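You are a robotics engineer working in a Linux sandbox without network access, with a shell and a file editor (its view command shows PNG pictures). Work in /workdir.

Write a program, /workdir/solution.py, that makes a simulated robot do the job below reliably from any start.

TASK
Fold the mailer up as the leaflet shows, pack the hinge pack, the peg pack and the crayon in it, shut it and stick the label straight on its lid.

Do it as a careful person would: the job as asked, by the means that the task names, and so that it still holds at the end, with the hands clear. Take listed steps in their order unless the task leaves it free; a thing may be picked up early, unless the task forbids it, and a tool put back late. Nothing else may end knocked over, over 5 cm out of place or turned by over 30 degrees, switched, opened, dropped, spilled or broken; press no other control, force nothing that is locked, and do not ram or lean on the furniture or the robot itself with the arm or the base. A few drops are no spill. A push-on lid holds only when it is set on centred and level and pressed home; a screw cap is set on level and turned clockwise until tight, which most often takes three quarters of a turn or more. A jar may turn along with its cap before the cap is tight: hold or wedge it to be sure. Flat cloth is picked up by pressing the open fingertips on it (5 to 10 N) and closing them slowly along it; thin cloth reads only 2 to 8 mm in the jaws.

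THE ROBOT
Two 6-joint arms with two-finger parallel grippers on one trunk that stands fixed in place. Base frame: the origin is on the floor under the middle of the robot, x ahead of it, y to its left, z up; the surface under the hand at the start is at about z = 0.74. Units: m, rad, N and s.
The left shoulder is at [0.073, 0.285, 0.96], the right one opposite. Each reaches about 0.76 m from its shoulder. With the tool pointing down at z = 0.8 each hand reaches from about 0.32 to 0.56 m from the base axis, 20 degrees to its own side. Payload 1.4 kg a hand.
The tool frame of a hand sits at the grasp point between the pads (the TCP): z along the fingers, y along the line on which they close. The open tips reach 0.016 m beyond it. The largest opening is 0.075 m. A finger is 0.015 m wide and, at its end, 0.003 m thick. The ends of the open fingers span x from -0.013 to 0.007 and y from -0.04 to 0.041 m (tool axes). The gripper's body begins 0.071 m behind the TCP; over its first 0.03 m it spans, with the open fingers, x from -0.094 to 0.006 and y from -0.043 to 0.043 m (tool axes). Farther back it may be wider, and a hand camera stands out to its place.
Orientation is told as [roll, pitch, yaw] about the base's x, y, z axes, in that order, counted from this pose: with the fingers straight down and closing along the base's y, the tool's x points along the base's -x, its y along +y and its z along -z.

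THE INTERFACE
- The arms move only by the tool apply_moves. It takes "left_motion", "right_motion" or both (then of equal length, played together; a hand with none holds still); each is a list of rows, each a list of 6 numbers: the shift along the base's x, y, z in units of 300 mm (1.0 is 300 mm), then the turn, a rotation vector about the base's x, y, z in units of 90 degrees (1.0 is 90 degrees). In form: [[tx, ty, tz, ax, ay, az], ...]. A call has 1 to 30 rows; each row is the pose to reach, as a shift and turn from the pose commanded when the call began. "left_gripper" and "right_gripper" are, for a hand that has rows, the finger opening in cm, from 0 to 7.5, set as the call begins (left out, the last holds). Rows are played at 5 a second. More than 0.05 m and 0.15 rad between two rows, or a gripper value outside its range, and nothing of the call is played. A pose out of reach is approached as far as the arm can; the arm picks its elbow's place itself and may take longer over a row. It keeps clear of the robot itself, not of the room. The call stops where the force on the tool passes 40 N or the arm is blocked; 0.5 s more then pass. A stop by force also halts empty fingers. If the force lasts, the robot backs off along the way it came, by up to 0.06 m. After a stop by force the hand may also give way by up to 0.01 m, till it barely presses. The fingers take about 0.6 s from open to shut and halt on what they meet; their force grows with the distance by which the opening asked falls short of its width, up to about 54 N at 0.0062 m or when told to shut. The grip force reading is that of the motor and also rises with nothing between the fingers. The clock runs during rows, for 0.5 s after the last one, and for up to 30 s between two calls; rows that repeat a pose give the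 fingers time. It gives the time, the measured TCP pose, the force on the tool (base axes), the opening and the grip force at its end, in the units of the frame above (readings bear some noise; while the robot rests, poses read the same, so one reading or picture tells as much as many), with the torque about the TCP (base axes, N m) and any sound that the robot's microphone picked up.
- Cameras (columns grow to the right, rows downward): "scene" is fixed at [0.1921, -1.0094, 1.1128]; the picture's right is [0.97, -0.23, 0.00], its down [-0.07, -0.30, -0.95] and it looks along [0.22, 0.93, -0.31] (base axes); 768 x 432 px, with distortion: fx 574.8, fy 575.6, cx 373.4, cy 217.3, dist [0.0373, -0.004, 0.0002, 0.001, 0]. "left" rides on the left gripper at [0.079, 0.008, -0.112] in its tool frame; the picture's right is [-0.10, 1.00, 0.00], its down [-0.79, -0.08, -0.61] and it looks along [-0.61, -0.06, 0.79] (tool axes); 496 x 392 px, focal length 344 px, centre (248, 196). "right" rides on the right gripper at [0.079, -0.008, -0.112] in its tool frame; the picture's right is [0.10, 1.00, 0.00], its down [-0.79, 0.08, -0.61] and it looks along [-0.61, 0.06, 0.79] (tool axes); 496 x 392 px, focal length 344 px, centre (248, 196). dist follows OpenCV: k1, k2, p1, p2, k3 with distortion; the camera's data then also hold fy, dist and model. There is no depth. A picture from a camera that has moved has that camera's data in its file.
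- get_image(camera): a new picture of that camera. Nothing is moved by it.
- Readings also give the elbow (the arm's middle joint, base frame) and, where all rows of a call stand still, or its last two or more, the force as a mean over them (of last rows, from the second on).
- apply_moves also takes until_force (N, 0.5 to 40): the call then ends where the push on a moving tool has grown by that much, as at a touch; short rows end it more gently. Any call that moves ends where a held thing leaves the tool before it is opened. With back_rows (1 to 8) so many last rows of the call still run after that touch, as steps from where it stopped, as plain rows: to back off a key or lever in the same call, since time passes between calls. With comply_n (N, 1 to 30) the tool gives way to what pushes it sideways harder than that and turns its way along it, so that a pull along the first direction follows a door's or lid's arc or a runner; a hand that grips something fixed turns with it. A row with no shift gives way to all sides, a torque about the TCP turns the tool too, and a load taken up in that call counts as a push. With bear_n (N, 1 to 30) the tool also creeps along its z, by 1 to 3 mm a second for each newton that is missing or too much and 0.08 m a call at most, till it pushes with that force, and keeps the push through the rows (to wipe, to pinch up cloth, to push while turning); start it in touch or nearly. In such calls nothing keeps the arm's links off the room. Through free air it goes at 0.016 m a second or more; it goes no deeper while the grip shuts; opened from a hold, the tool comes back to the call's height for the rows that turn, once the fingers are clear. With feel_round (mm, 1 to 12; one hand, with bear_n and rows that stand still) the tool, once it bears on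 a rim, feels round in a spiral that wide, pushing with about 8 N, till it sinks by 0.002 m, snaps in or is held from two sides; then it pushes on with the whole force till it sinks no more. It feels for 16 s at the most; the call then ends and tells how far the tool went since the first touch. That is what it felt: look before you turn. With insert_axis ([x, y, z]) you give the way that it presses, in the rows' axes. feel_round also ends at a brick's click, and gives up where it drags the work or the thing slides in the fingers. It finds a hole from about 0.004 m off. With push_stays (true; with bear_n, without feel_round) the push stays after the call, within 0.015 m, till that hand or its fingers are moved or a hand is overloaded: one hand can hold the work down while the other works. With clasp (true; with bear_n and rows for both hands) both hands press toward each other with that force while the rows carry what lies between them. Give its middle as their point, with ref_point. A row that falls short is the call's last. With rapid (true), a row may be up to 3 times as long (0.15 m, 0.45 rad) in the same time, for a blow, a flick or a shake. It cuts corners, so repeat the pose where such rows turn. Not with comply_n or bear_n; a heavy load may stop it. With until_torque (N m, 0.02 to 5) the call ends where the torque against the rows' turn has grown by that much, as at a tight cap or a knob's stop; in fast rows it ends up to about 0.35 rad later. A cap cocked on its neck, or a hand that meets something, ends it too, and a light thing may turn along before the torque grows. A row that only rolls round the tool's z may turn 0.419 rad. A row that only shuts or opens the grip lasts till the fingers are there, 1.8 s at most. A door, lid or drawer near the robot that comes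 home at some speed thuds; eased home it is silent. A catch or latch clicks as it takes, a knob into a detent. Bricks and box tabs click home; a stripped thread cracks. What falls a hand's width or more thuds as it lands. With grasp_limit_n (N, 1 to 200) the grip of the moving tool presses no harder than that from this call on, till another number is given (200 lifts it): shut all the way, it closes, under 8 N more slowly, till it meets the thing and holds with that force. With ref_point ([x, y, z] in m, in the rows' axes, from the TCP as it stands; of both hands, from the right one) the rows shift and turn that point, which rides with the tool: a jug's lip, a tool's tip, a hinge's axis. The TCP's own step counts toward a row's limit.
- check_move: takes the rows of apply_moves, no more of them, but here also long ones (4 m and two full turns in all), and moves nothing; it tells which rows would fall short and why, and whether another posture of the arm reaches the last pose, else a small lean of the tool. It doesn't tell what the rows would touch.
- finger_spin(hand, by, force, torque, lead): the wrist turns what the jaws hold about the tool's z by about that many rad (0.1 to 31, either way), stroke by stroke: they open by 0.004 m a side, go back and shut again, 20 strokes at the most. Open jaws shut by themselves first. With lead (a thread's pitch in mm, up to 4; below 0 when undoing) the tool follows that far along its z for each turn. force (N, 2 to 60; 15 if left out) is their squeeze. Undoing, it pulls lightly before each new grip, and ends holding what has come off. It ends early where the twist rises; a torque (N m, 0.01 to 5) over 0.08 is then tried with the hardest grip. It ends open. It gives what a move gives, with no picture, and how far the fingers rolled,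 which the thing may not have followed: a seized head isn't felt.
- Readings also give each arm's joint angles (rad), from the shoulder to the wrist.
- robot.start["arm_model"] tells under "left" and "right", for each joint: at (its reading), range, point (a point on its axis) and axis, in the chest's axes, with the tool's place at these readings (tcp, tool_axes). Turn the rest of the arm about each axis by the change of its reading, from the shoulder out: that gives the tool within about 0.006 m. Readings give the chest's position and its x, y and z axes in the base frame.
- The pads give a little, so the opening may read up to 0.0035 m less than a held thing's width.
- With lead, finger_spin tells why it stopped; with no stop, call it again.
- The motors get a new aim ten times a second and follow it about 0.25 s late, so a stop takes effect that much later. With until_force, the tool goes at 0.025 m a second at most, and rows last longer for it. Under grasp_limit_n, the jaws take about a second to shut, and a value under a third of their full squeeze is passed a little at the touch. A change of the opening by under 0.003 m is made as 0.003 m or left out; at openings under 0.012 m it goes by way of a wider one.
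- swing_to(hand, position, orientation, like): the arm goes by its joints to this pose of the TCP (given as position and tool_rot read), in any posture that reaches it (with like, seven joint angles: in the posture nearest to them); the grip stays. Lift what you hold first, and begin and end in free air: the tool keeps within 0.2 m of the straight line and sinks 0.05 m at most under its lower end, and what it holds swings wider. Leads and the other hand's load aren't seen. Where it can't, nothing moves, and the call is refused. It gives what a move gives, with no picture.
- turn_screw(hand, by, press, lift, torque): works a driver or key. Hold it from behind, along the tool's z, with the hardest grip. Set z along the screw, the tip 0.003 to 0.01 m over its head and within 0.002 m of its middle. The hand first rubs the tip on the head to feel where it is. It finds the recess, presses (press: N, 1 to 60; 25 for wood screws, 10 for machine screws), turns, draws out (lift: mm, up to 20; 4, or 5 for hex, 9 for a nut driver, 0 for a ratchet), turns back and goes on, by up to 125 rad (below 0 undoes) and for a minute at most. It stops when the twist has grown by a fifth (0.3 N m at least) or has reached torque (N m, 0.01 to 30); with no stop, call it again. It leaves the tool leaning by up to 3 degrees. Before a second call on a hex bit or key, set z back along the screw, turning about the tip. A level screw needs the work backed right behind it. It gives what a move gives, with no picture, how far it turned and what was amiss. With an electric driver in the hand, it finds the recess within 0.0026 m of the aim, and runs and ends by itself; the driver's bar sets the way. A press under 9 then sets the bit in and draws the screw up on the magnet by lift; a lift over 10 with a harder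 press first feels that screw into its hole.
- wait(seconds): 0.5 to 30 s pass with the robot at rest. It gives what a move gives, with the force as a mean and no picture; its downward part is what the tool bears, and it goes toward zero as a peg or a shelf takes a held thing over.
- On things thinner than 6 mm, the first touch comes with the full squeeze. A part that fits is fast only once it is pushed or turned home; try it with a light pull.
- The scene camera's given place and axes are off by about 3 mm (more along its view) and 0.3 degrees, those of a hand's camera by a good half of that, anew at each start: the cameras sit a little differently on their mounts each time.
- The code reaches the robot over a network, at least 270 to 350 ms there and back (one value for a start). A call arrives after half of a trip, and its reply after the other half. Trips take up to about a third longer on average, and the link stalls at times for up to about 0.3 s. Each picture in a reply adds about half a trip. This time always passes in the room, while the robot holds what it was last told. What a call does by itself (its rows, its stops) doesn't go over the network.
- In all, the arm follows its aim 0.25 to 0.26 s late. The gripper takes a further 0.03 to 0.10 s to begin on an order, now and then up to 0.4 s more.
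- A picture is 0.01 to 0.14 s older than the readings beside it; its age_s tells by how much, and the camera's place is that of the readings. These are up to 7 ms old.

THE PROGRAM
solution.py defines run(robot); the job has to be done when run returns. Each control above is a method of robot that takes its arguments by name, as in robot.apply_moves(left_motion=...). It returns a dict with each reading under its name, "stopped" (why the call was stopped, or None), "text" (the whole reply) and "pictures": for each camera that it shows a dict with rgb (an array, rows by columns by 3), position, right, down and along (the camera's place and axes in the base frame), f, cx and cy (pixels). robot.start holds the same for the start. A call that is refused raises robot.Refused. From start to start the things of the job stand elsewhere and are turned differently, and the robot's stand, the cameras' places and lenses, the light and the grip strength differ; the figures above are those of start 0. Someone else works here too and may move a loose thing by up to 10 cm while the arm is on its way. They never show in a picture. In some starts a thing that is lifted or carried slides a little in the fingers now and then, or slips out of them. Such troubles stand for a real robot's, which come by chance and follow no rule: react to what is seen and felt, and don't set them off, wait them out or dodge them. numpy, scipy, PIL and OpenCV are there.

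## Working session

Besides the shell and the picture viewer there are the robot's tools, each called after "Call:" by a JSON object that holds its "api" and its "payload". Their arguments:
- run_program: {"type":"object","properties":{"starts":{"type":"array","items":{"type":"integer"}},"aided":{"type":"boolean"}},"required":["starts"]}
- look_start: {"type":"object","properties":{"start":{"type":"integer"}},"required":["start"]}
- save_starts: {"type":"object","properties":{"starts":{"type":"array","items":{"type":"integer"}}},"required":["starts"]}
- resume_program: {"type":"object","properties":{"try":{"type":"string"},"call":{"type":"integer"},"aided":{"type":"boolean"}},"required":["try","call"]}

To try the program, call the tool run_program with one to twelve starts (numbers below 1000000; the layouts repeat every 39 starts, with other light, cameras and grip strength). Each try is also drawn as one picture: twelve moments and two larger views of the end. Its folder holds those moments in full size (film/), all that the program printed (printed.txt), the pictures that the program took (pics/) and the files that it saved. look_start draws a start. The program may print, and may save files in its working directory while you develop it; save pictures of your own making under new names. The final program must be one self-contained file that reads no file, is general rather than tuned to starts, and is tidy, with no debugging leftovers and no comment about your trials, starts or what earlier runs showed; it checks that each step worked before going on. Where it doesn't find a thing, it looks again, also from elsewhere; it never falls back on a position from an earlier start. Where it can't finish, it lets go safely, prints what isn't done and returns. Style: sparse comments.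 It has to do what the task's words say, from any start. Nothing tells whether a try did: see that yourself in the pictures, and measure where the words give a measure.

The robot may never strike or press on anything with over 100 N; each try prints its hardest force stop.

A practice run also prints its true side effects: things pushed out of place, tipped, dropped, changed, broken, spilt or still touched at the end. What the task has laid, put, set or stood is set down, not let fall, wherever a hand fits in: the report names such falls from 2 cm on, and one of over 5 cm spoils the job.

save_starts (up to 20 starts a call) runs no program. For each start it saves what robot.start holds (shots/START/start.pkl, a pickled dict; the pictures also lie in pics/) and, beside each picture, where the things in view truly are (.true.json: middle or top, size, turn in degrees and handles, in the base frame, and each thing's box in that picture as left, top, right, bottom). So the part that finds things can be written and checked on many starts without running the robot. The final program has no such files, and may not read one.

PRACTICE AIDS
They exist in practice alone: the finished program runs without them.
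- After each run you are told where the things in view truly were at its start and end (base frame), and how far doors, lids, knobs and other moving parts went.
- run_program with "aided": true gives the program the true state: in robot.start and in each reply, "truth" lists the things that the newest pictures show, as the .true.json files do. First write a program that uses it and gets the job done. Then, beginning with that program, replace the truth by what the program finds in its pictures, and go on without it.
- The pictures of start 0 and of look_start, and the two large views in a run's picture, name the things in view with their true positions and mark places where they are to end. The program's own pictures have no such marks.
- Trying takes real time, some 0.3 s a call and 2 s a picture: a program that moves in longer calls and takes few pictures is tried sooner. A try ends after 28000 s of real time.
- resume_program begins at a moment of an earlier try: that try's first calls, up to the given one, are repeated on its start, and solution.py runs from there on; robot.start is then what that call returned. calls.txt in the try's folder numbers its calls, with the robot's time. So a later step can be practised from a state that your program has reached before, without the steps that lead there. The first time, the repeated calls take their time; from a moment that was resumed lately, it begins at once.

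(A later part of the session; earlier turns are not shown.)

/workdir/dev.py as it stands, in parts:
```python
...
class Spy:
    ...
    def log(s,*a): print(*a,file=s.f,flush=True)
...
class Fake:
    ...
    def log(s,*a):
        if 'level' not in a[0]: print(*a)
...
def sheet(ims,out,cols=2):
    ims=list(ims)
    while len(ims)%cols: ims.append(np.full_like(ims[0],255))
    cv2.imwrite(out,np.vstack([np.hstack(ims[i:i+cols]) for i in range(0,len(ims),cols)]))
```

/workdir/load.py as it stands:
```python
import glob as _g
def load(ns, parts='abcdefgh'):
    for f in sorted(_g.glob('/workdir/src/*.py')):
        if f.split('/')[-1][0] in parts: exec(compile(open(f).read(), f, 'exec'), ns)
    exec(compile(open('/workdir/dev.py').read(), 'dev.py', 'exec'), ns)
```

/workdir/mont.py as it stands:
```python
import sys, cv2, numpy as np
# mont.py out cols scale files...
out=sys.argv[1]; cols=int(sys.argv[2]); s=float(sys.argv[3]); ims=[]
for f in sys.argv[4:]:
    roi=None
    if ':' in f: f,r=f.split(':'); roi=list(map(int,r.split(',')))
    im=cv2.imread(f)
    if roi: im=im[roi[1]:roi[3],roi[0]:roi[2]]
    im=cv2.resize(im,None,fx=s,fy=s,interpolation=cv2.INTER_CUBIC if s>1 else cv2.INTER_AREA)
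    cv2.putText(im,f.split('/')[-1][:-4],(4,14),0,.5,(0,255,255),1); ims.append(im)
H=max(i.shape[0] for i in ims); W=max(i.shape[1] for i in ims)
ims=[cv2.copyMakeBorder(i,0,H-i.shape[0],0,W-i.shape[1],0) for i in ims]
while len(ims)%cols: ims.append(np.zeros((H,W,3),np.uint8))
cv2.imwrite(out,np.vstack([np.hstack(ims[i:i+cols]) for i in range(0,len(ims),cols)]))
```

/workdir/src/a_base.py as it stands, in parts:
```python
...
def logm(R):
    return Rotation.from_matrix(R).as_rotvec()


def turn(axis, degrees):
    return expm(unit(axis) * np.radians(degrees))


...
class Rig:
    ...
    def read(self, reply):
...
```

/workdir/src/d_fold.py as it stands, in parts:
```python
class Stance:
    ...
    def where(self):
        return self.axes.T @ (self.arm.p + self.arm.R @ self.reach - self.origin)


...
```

View /workdir/v/m.png

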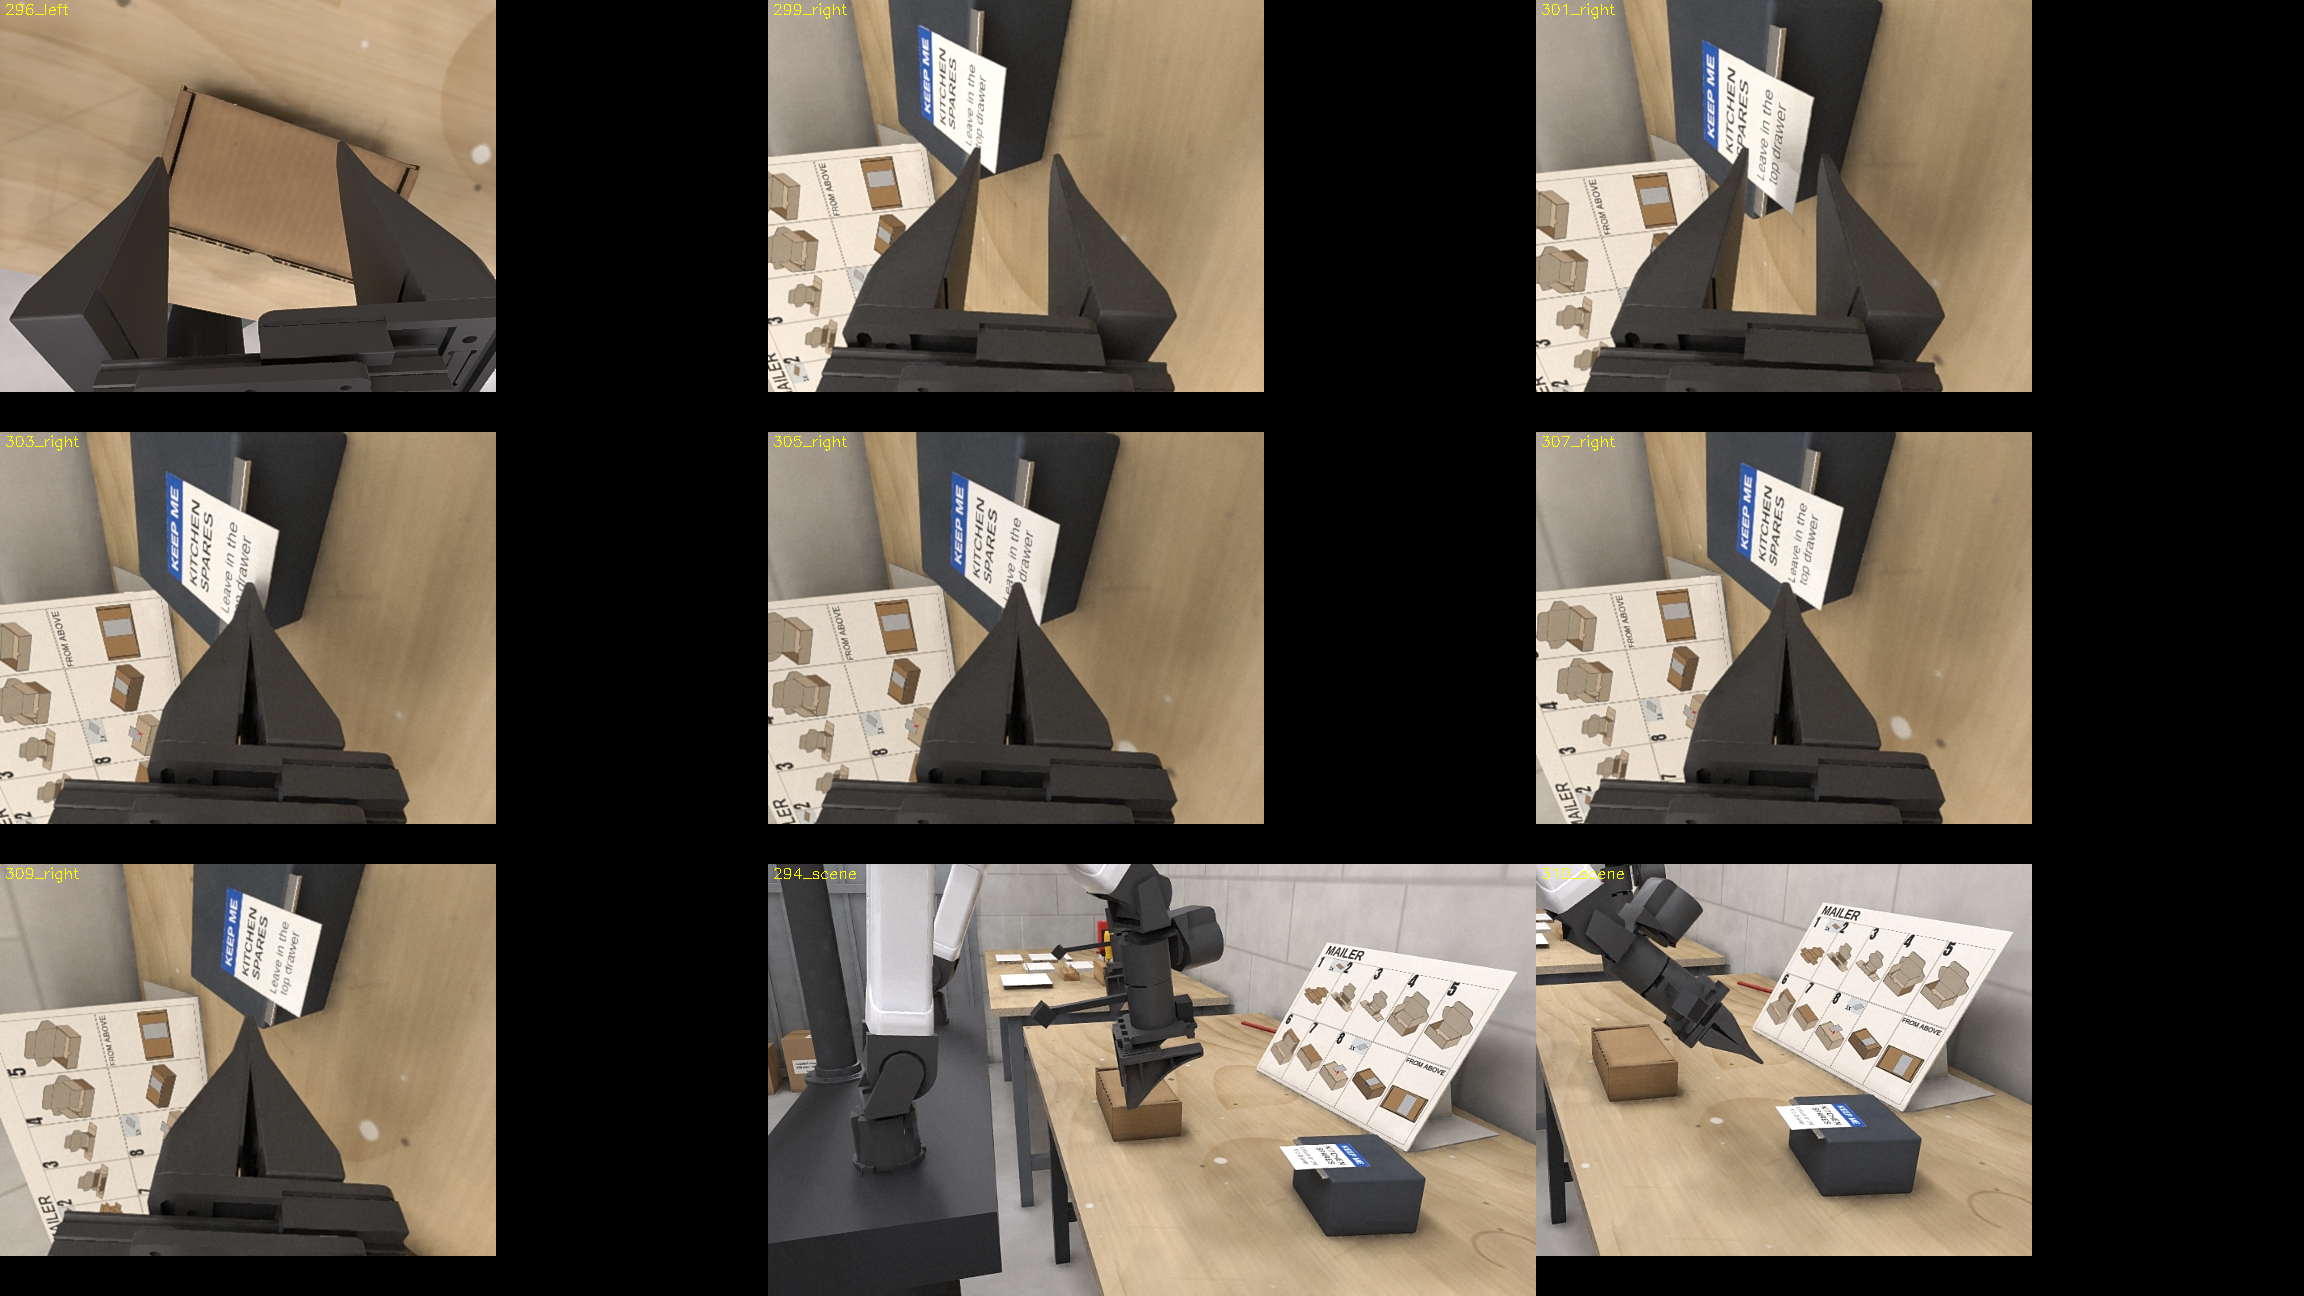

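```bash
cd /workdir; cat > /tmp/d3.py <<'E'
import sys,json; sys.path.insert(0,'/workdir')
from load import load; load(globals())
from scipy.optimize import least_squares
def quad(rgb):
    hsv=cv2.cvtColor(rgb,cv2.COLOR_RGB2HSV)
    return hsv
d=pickle.load(open('runs/048_start25/p254_right.pkl','rb')); P=d['pic']; print({k:v for k,v in P.items() if k!='rgb'})
for n,px in ((254,[(154,25),(247,60),(227,153),(147,107)]),(244,[(151,25),(238,67),(228,174),(152,112)]),(246,[(167,40),(278,97),(257,213),(167,142)])):
    d=pickle.load(open(f'runs/048_start25/p{n}_right.pkl','rb')); P=d['pic']
    C=np.array([P['right'],P['down'],P['along']]).T; o=np.array(P['position'])*1e3
    L=d['T']['label']; c=np.array(L['centre'])*1e3; A=turn(EZ,L['yaw'])
    W=np.array([(30,45,0),(30,-45,0),(-30,-45,0),(-30,45,0)])@A.T+c
    X=(W-o)@C; print(n,'truth proj',(X[:,:2]/X[:,2:]*P['f']+(P['cx'],P['cy'])).round().tolist(),px)
    im=cv2.resize(P['rgb'][:,:,::-1],None,fx=2,fy=2)
    cv2.polylines(im,[((X[:,:2]/X[:,2:]*P['f']+(P['cx'],P['cy']))*2).astype(np.int32)],True,(0,0,255),1)
    cv2.imwrite(f'/tmp/o{n}.png',im[:480,200:700])
E
python /tmp/d3.py; python mont.py v/m.png 3 1 /tmp/o244.png /tmp/o246.png /tmp/o254.png
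```

```text
{'position': array([ 0.4, -0.4,  1. ]), 'right': array([-0.7,  0. , -0.7]), 'down': array([-0.4,  0.9,  0.3]), 'along': array([ 0.7,  0.5, -0.6]), 'f': 344.5, 'cx': 248.0, 'cy': 196.0, 'age_s': 0.045}
254 truth proj [[206.0, 22.0], [304.0, 61.0], [284.0, 158.0], [203.0, 105.0]] [(154, 25), (247, 60), (227, 153), (147, 107)]
244 truth proj [[122.0, 30.0], [213.0, 77.0], [208.0, 187.0], [131.0, 123.0]] [(151, 25), (238, 67), (228, 174), (152, 112)]
246 truth proj [[140.0, 47.0], [257.0, 112.0], [241.0, 233.0], [147.0, 150.0]] [(167, 40), (278, 97), (257, 213), (167, 142)]
```

View /workdir/v/m.png

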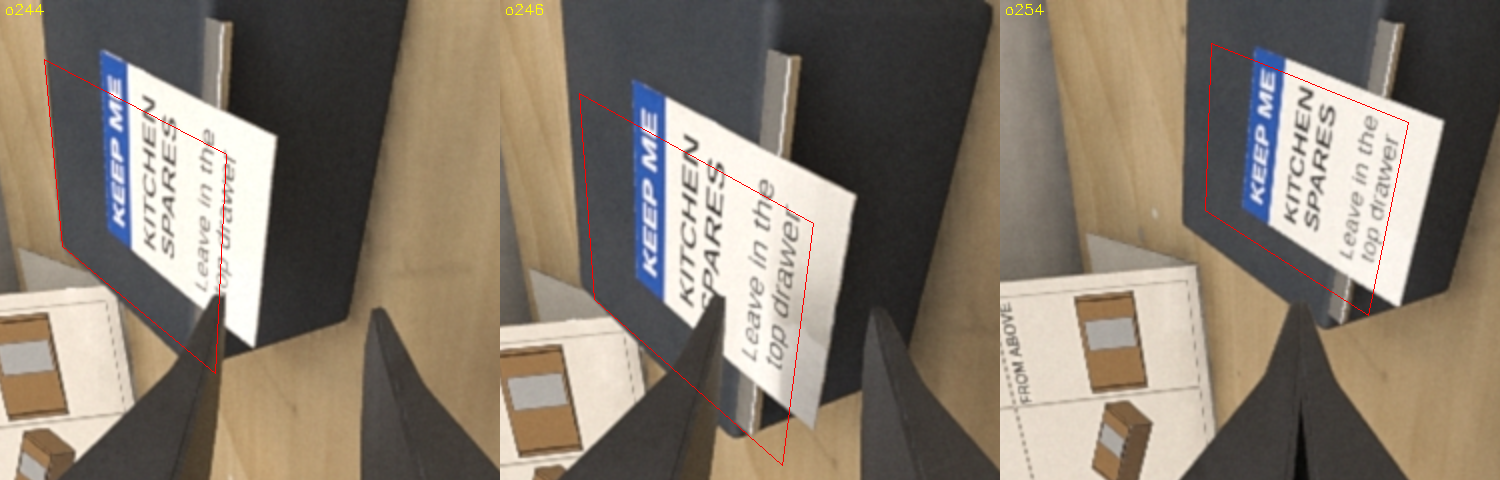

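```bash
cd /workdir; cat > /tmp/d3.py <<'E'
import sys,json; sys.path.insert(0,'/workdir')
from load import load; load(globals())
M=np.array([(30,45,0),(30,-45,0),(-30,-45,0),(-30,45,0)],float)
def corners(rgb):
    f=cv2.GaussianBlur(rgb.astype(np.float32),(0,0),.8)
    blue=(f[...,2]>1.6*f[...,0])&(f[...,2]>110); white=(f.min(2)>150)&(f[...,2]>.8*f[...,0])
    m=cv2.morphologyEx((blue|white).astype(np.uint8),cv2.MORPH_CLOSE,np.ones((5,5)))
    m=cv2.morphologyEx(m,cv2.MORPH_OPEN,np.ones((5,5)))
    lab,n=ndimage.label(m); k=np.bincount(lab[blue],minlength=2)[1:].argmax()+1
    c=cv2.convexHull(max(cv2.findContours((lab==k).astype(np.uint8),0,1)[0],key=len))
    return cv2.approxPolyN(c,4)[0].astype(float) if hasattr(cv2,'approxPolyN') else None
print(cv2.__version__)
for run,n in (('047',241),('048',244),('048',246),('048',254)):
    d=pickle.load(open(f'runs/{run}_start25/p{n}_right.pkl','rb')); P=d['pic']
    C=np.array([P['right'],P['down'],P['along']]).T; o=np.array(P['position'])*1e3
    L=d['T']['label']; c=np.array(L['centre'])*1e3; A=turn(EZ,L['yaw'])
    X=(M@A.T+c-o)@C; uv=X[:,:2]/X[:,2:]*P['f']+(P['cx'],P['cy'])
    q=corners(P['rgb']); sh=q.mean(0)-uv.mean(0); q=np.array([q[np.linalg.norm(q-u-sh,axis=1).argmin()] for u in uv])
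    K=np.array([[P['f'],0,P['cx']],[0,P['f'],P['cy']],[0,0,1]])
    ok,rv,tv=cv2.solvePnP(M,q,K,None,cv2.Rodrigues(C.T@A)[0],(C.T@(c-o))[:,None].copy(),True)
    Rl=C@cv2.Rodrigues(rv)[0]; cl=o+C@tv.ravel()
    print(n,q.tolist(),'seen-true centre',cl-c,'end',cl-45*Rl[:,1]-c+45*A[:,1],'rot',np.degrees(logm(Rl@A.T)),'q',np.degrees(d['last']['right_joint angles']).round())
E
python /tmp/d3.py
```

```text
4.12.0
241 [[192.0, 256.0], [192.0, 165.0], [288.0, 175.0], [263.0, 263.0]] seen-true centre [-5.8 -0.3 -2.5] end [-5.5  0.3  0.5] rot [ 2.4  3.4 -0.9] q [-4. 42.  0. 69. 69. 89.  5.]
244 [[149.0, 25.0], [238.0, 64.0], [227.0, 176.0], [153.0, 114.0]] seen-true centre [ -1.6  -3.3 -14.8] end [ -1.7  -4.  -12.7] rot [1.8 2.4 0.9] q [  9.  21.   0. 143. -31. 105. -78.]
246 [[165.0, 39.0], [278.0, 93.0], [254.0, 221.0], [167.0, 138.0]] seen-true centre [ -1.6  -4.4 -10.8] end [-1.7 -5.2 -7.9] rot [2.9 3.2 0.9] q [  7.  28.   0. 134. -30. 104. -80.]
254 [[226.0, 22.0], [322.0, 57.0], [298.0, 158.0], [220.0, 103.0]] seen-true centre [-7.7 -1.2 -7.9] end [-7.6 -2.  -4.4] rot [2.1 4.1 0.9] q [  9.   9.   0. 139. -15. 105. -78.]
```

```bash
cd /workdir; ls shots/3/pics; python mont.py v/m.png 6 .62 $(for s in 0 1 2 3 4 5 6 7 8 9 10 11 12 13 14 15 16 17 18 19 20 21 22 23; do ls shots/$s/pics/*left.png; done)
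```

```text
000_left.json
000_left.png
000_left.true.json
000_right.json
000_right.png
000_right.true.json
000_scene.json
000_scene.png
000_scene.true.json
```

View /workdir/v/m.png

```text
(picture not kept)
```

```bash
cd /workdir; python mont.py v/a.png 4 .62 $(for s in 0 1 2 3 4 5 6 7 8 9 10 11 12 13 14 15 16 17 18 19; do ls shots/$s/pics/*scene.png; done)
```

```text
(no output)
```

View /workdir/v/a.png

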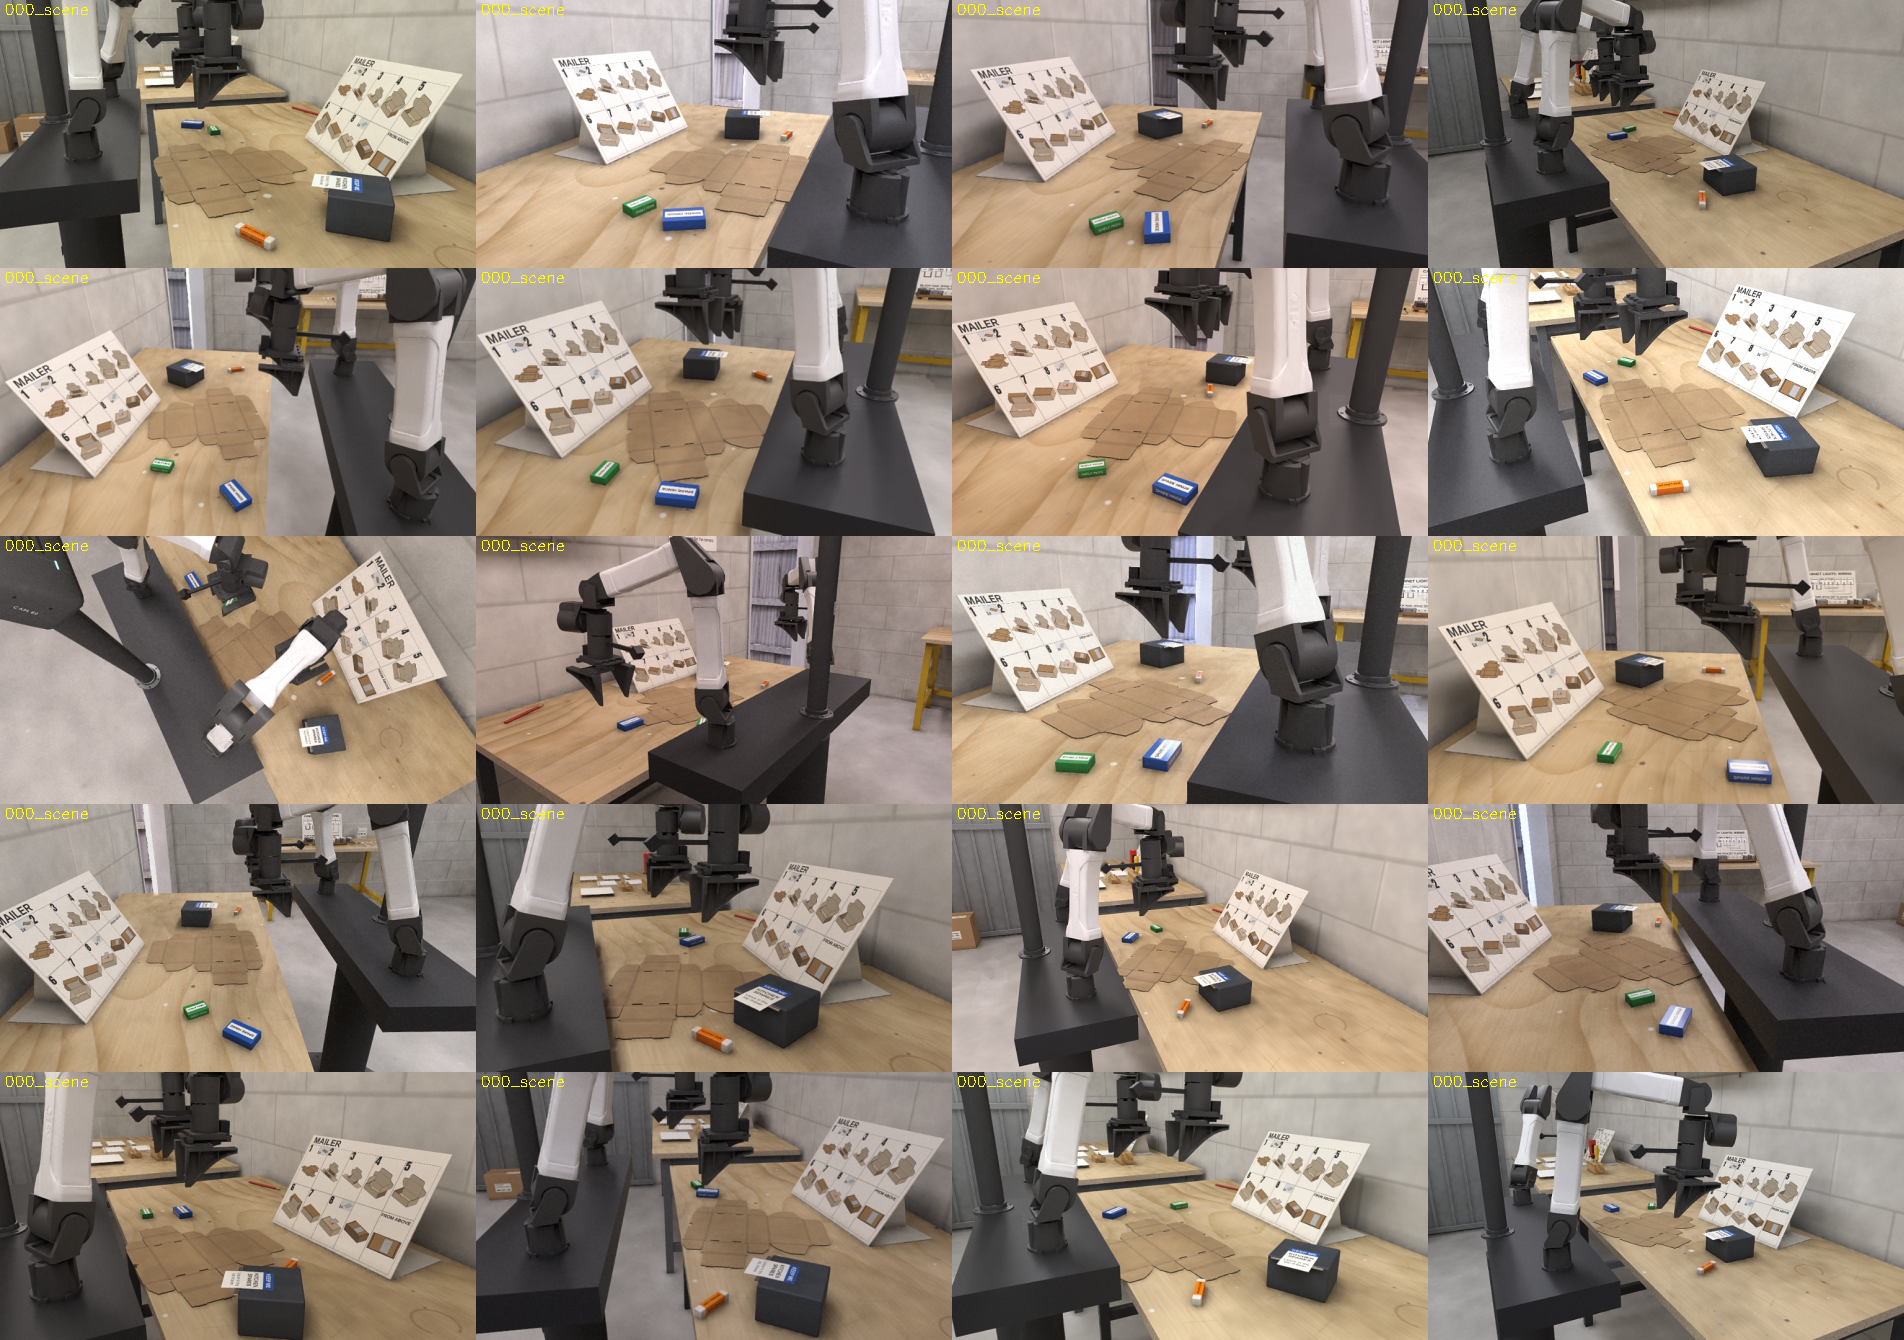

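```bash
cd /workdir; cat v/exp_full.py; cat rect.py | head -40; cat load.py; python - <<'E'
import pickle,json
S=pickle.load(open('/workdir/shots/3/start.pkl','rb'))
print({k:(v if k!='rgb' else v.shape) for k,v in S['pictures']['scene'].items()})
print(S['pictures']['left'].keys(), S.keys())
E
```

```text
class Exp(Folding):
    def sync(s,*cams):
        for c in cams: s.rig.robot.get_image(camera=c)
        s.R,s.t=s.rig.robot.box()
RESUME=('022_start25','thumbs')
def script(j):
    j.sync('scene'); r=j.rig.robot
    H=j.hold_base(-1)
    j.flip(1,vec(50,-BASE_Y,0),-EY,WALL,EX,14,50,152,330,-.4,15); j.sync('scene'); j.angles['front']=88
    j.front_ear(1); j.angles['front ear',1]=88
    j.flip(1,vec(EAR_X,78,0),EX,EAR,-EY,22,40,160,90,.15); j.sync('scene'); j.angles['back ear',1]=88
    j.run(H,j.lift_off(H)); j.go('park',**j.park(-1))
    H=j.hold_base(1,26,14)
    j.front_ear(-1); j.angles['front ear',-1]=88
    j.flip(-1,vec(EAR_X,78,0),EX,EAR,-EY,22,40,160,90,.15); j.sync('scene'); j.angles['back ear',-1]=88
    save(j,'ears')
    j.run(H,j.lift_off(H,60)); H=j.hold_base(1,10,-2,EX,24,.8)
    j.raise_back(); j.angles['back']=86
    j.run(H,j.lift_off(H,70)); j.sync('scene')
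    A=j.rig.arm['left']; Q=turn(j.R@EX,88.5-r.angles()['back']); c=j.t+j.R@vec(0,BASE_Y,1.5)
    j.anchor=(c+Q@(j.anchor[0]-c),Q@j.anchor[1])
    j.go('more',left=A.loaded(*j.anchor,-10*EZ,j.anchor[0]),step=6,rest=2); j.sync()
    save(j,'raised')
    j.roll(1); j.sync('right')
    save(j,'right')
    S=j.stance(1,(0,-.55,1))
    j.run(S,S.arm.aim,'open',grip=30,grasp_limit_n=200,rest=3)
_m=Rig.move
def move(s,*a,**k):
    if not _m(s,*a,**k): raise SystemExit('fell short')
    return True
Rig.move=move
import numpy as np, cv2, pickle, sys
def proj(pic,P):
    d=P-pic['position']; z=d@pic['along']; x=d@pic['right']/z; y=d@pic['down']/z
    if 'dist' in pic:
        k1,k2,p1,p2,k3=pic['dist']; r=x*x+y*y; g=1+r*(k1+r*(k2+r*k3))
        x,y=x*g+2*p1*x*y+p2*(r+2*x*x),y*g+p1*(r+2*y*y)+2*p2*x*y
    return np.stack([pic['cx']+pic['f']*x,pic['cy']+pic.get('fy',pic['f'])*y],-1)
def rect(pic,c,yaw,x0,x1,y0,y1,s,z=.743):
    X,Y=np.meshgrid(np.arange(x0,x1,1/s),np.arange(y1,y0,-1/s)); a=np.radians(yaw)
    P=np.stack([c[0]+(X*np.cos(a)-Y*np.sin(a))/1e3,c[1]+(X*np.sin(a)+Y*np.cos(a))/1e3,X*0+z],-1)
    uv=proj(pic,P).astype(np.float32)
    return cv2.remap(pic['rgb'][...,::-1].copy(),uv[...,0]-.5,uv[...,1]-.5,cv2.INTER_CUBIC)
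def grid(im,x0,x1,y0,y1,s,step=20):
    for x in range(int(np.ceil(x0/step))*step,x1,step):
        u=int((x-x0)*s); cv2.putText(im,str(x),(u-10,10),0,.35,(255,255,255),1)
        for y in range(int(np.ceil(y0/step))*step,y1,step):
            v=int((y1-y)*s); cv2.circle(im,(u,v),1,(255,0,0),-1)
    for y in range(int(np.ceil(y0/step))*step,y1,step): cv2.putText(im,str(y),(0,int((y1-y)*s)+4),0,.35,(255,255,255),1)
    return im
import glob as _g
def load(ns, parts='abcdefgh'):
    for f in sorted(_g.glob('/workdir/src/*.py')):
        if f.split('/')[-1][0] in parts: exec(compile(open(f).read(), f, 'exec'), ns)
    exec(compile(open('/workdir/dev.py').read(), 'dev.py', 'exec'), ns)
{'position': array([-0.083 , -1.1679,  1.2091]), 'right': array([ 0.8877, -0.4604,  0.    ]), 'down': array([-0.1359, -0.2621, -0.9554]), 'along': array([ 0.4399,  0.8481, -0.2952]), 'f': 581.5, 'cx': 373.4, 'cy': 217.3, 'fy': 582.3, 'dist': array([ 0.0373, -0.004 ,  0.0002,  0.001 ,  0.    ]), 'model': 'radial', 'age_s': 0.047, 'rgb': (432, 768, 3)}
dict_keys(['position', 'right', 'down', 'along', 'f', 'cx', 'cy', 'age_s', 'rgb']) dict_keys(['stopped', 'text', 't', 'left_position', 'left_tool_rot', 'left_force', 'left_wrist_torque', 'left_gripper_width', 'left_grasp_force', 'left_joint angles', 'left_elbow', 'right_position', 'right_tool_rot', 'right_force', 'right_wrist_torque', 'right_gripper_width', 'right_grasp_force', 'right_joint angles', 'right_elbow', 'chest position', 'chest axes', 'pictures', 'arm_model'])
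```

```bash
cd /workdir; cat > src/c_look.py <<'E'


def blur(image, sigma):
    return cv2.GaussianBlur(image, (0, 0), sigma)


def blur_within(image, mask, sigma):
    """Blurs an image of several channels without letting in what lies outside the mask."""
    return blur(image * mask[..., None], sigma) / (blur(mask, sigma)[..., None] + 1e-4)


class View:
    """A picture and the camera's place."""

    def __init__(self, picture):
        self.rgb = np.ascontiguousarray(picture['rgb'])
        self.place = np.array(picture['position']) * 1e3
        self.axes = Rotation.from_matrix(np.array([picture[k] for k in ('right', 'down', 'along')]).T).as_matrix()
        self.f = vec(picture['f'], picture.get('fy', picture['f']))
        self.centre = vec(picture['cx'], picture['cy']) - .5
        if 'dist' in picture:
            K = np.array([[self.f[0], 0, self.centre[0]], [0, self.f[1], self.centre[1]], [0, 0, 1]])
            self.rgb = cv2.undistort(self.rgb, K, np.array(picture['dist']))
        r, g, b = np.log(self.rgb.astype(np.float32) + 4).transpose(2, 0, 1)
        self.light, self.red, self.yellow = (r + g + b) / 3, r - g, g - b
        self.brown = self.brown_part()

    def brown_part(self):
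        """Where the picture shows wood or card."""
        light, red, yellow = (blur(c, 1.) for c in (self.light, self.red, self.yellow))
        brown = (red > .03) & (red < .5) & (yellow > .13) & (yellow < .75) & (light > 3.9)
        brown = cv2.morphologyEx(brown.astype(np.uint8), cv2.MORPH_OPEN, np.ones((5, 5)))
        brown = cv2.morphologyEx(brown, cv2.MORPH_CLOSE, np.ones((7, 7)))
        return cv2.erode(brown, np.ones((5, 5)), borderValue=0).astype(np.float32)

    def pixels(self, points):
        q = (points - self.place) @ self.axes
        return q[..., :2] / np.maximum(q[..., 2:], 1e-3) * self.f + self.centre

    def at_height(self, pixels, z):
        rays = np.concatenate([(pixels - self.centre) / self.f, np.ones_like(pixels[..., :1])], -1) @ self.axes.T
        return self.place + rays * (z - self.place[2]) / np.minimum(rays[..., 2:], -1e-3)

    def sample(self, image, points):
        uv = np.clip(self.pixels(points), -9, 2000).astype(np.float32)
        return cv2.remap(image, uv, None, cv2.INTER_LINEAR)
E
cat > vis.py <<'E'
import sys,json; sys.path.insert(0,'/workdir')
from load import load; load(globals())
def shot(s):
    S=pickle.load(open(f'/workdir/shots/{s}/start.pkl','rb')); T={}
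    for g in glob.glob(f'/workdir/shots/{s}/pics/*.true.json'):
        t=json.load(open(g)); t=t['things'] if isinstance(t,dict) else t
        for x in t: T[x['name']]=x
    return S,T
def boxof(T): m=T['mailer']; return turn(EZ,m['yaw']),vec(m['centre'][0]*1e3,m['centre'][1]*1e3,740)
def mosaic(ims,out,cols,scale=1):
    ims=[cv2.resize(np.clip(i if i.ndim==3 else np.dstack([i]*3),0,255).astype(np.uint8),None,fx=scale,fy=scale,interpolation=cv2.INTER_AREA) for i in ims]
    H=max(i.shape[0] for i in ims); W=max(i.shape[1] for i in ims)
    sheet([cv2.copyMakeBorder(i,0,H-i.shape[0],0,W-i.shape[1],0) for i in ims],out,cols)
E
cat > /tmp/d4.py <<'E'
exec(open('/workdir/vis.py').read())
np.set_printoptions(precision=3)
X,Y=np.meshgrid(np.arange(-260,260,2.),np.arange(-150,310,2.)); G=np.dstack([X,Y,X*0+3])
M=np.zeros(X.shape,np.uint8)
for p in PANELS.values(): cv2.fillPoly(M,[np.round((np.array(p[3])+(260,150))/2).astype(np.int32)],1)
inn=cv2.erode(M,np.ones((15,15)))>0; ring=(cv2.dilate(M,np.ones((41,41)))>0)&(cv2.dilate(M,np.ones((15,15)))==0)
ims=[];D=[]
for s in range(39):
    S,T=shot(s); R,t=boxof(T)
    for c in ('scene','left','right'):
        V=View(S['pictures'][c]); F=V.sample(np.dstack([V.light,V.red,V.yellow,V.brown]),G@R.T+t); ok=F[...,3]>.99
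        if (ok&inn).sum()>500 and (ok&ring).sum()>500:
            a,b=np.median(F[ok&inn][:,:3],0),np.median(F[ok&ring][:,:3],0); D.append(np.r_[a,a-b])
        if s in (1,14,7) :
            ims+= [np.where(V.brown[...,None]>0,V.rgb[...,::-1],(255,0,0))[:392,:600],(128+1500*(blur(V.red-.3*V.yellow,1.5)-np.median((V.red-.3*V.yellow)[V.brown>0])))[:392,:600]]
D=np.array(D); print(len(D)); print(np.percentile(D,[0,5,50,95,100],axis=0))
mosaic(ims,'/workdir/v/m.png',6,.55)
E
python /tmp/d4.py
```

```text
115
[[ 4.652  0.129  0.203 -0.268  0.025 -0.005]
 [ 4.713  0.152  0.225 -0.233  0.034  0.01 ]
 [ 4.886  0.203  0.279 -0.178  0.042  0.029]
 [ 5.054  0.256  0.341 -0.088  0.054  0.044]
 [ 5.174  0.286  0.375 -0.04   0.06   0.058]]
```

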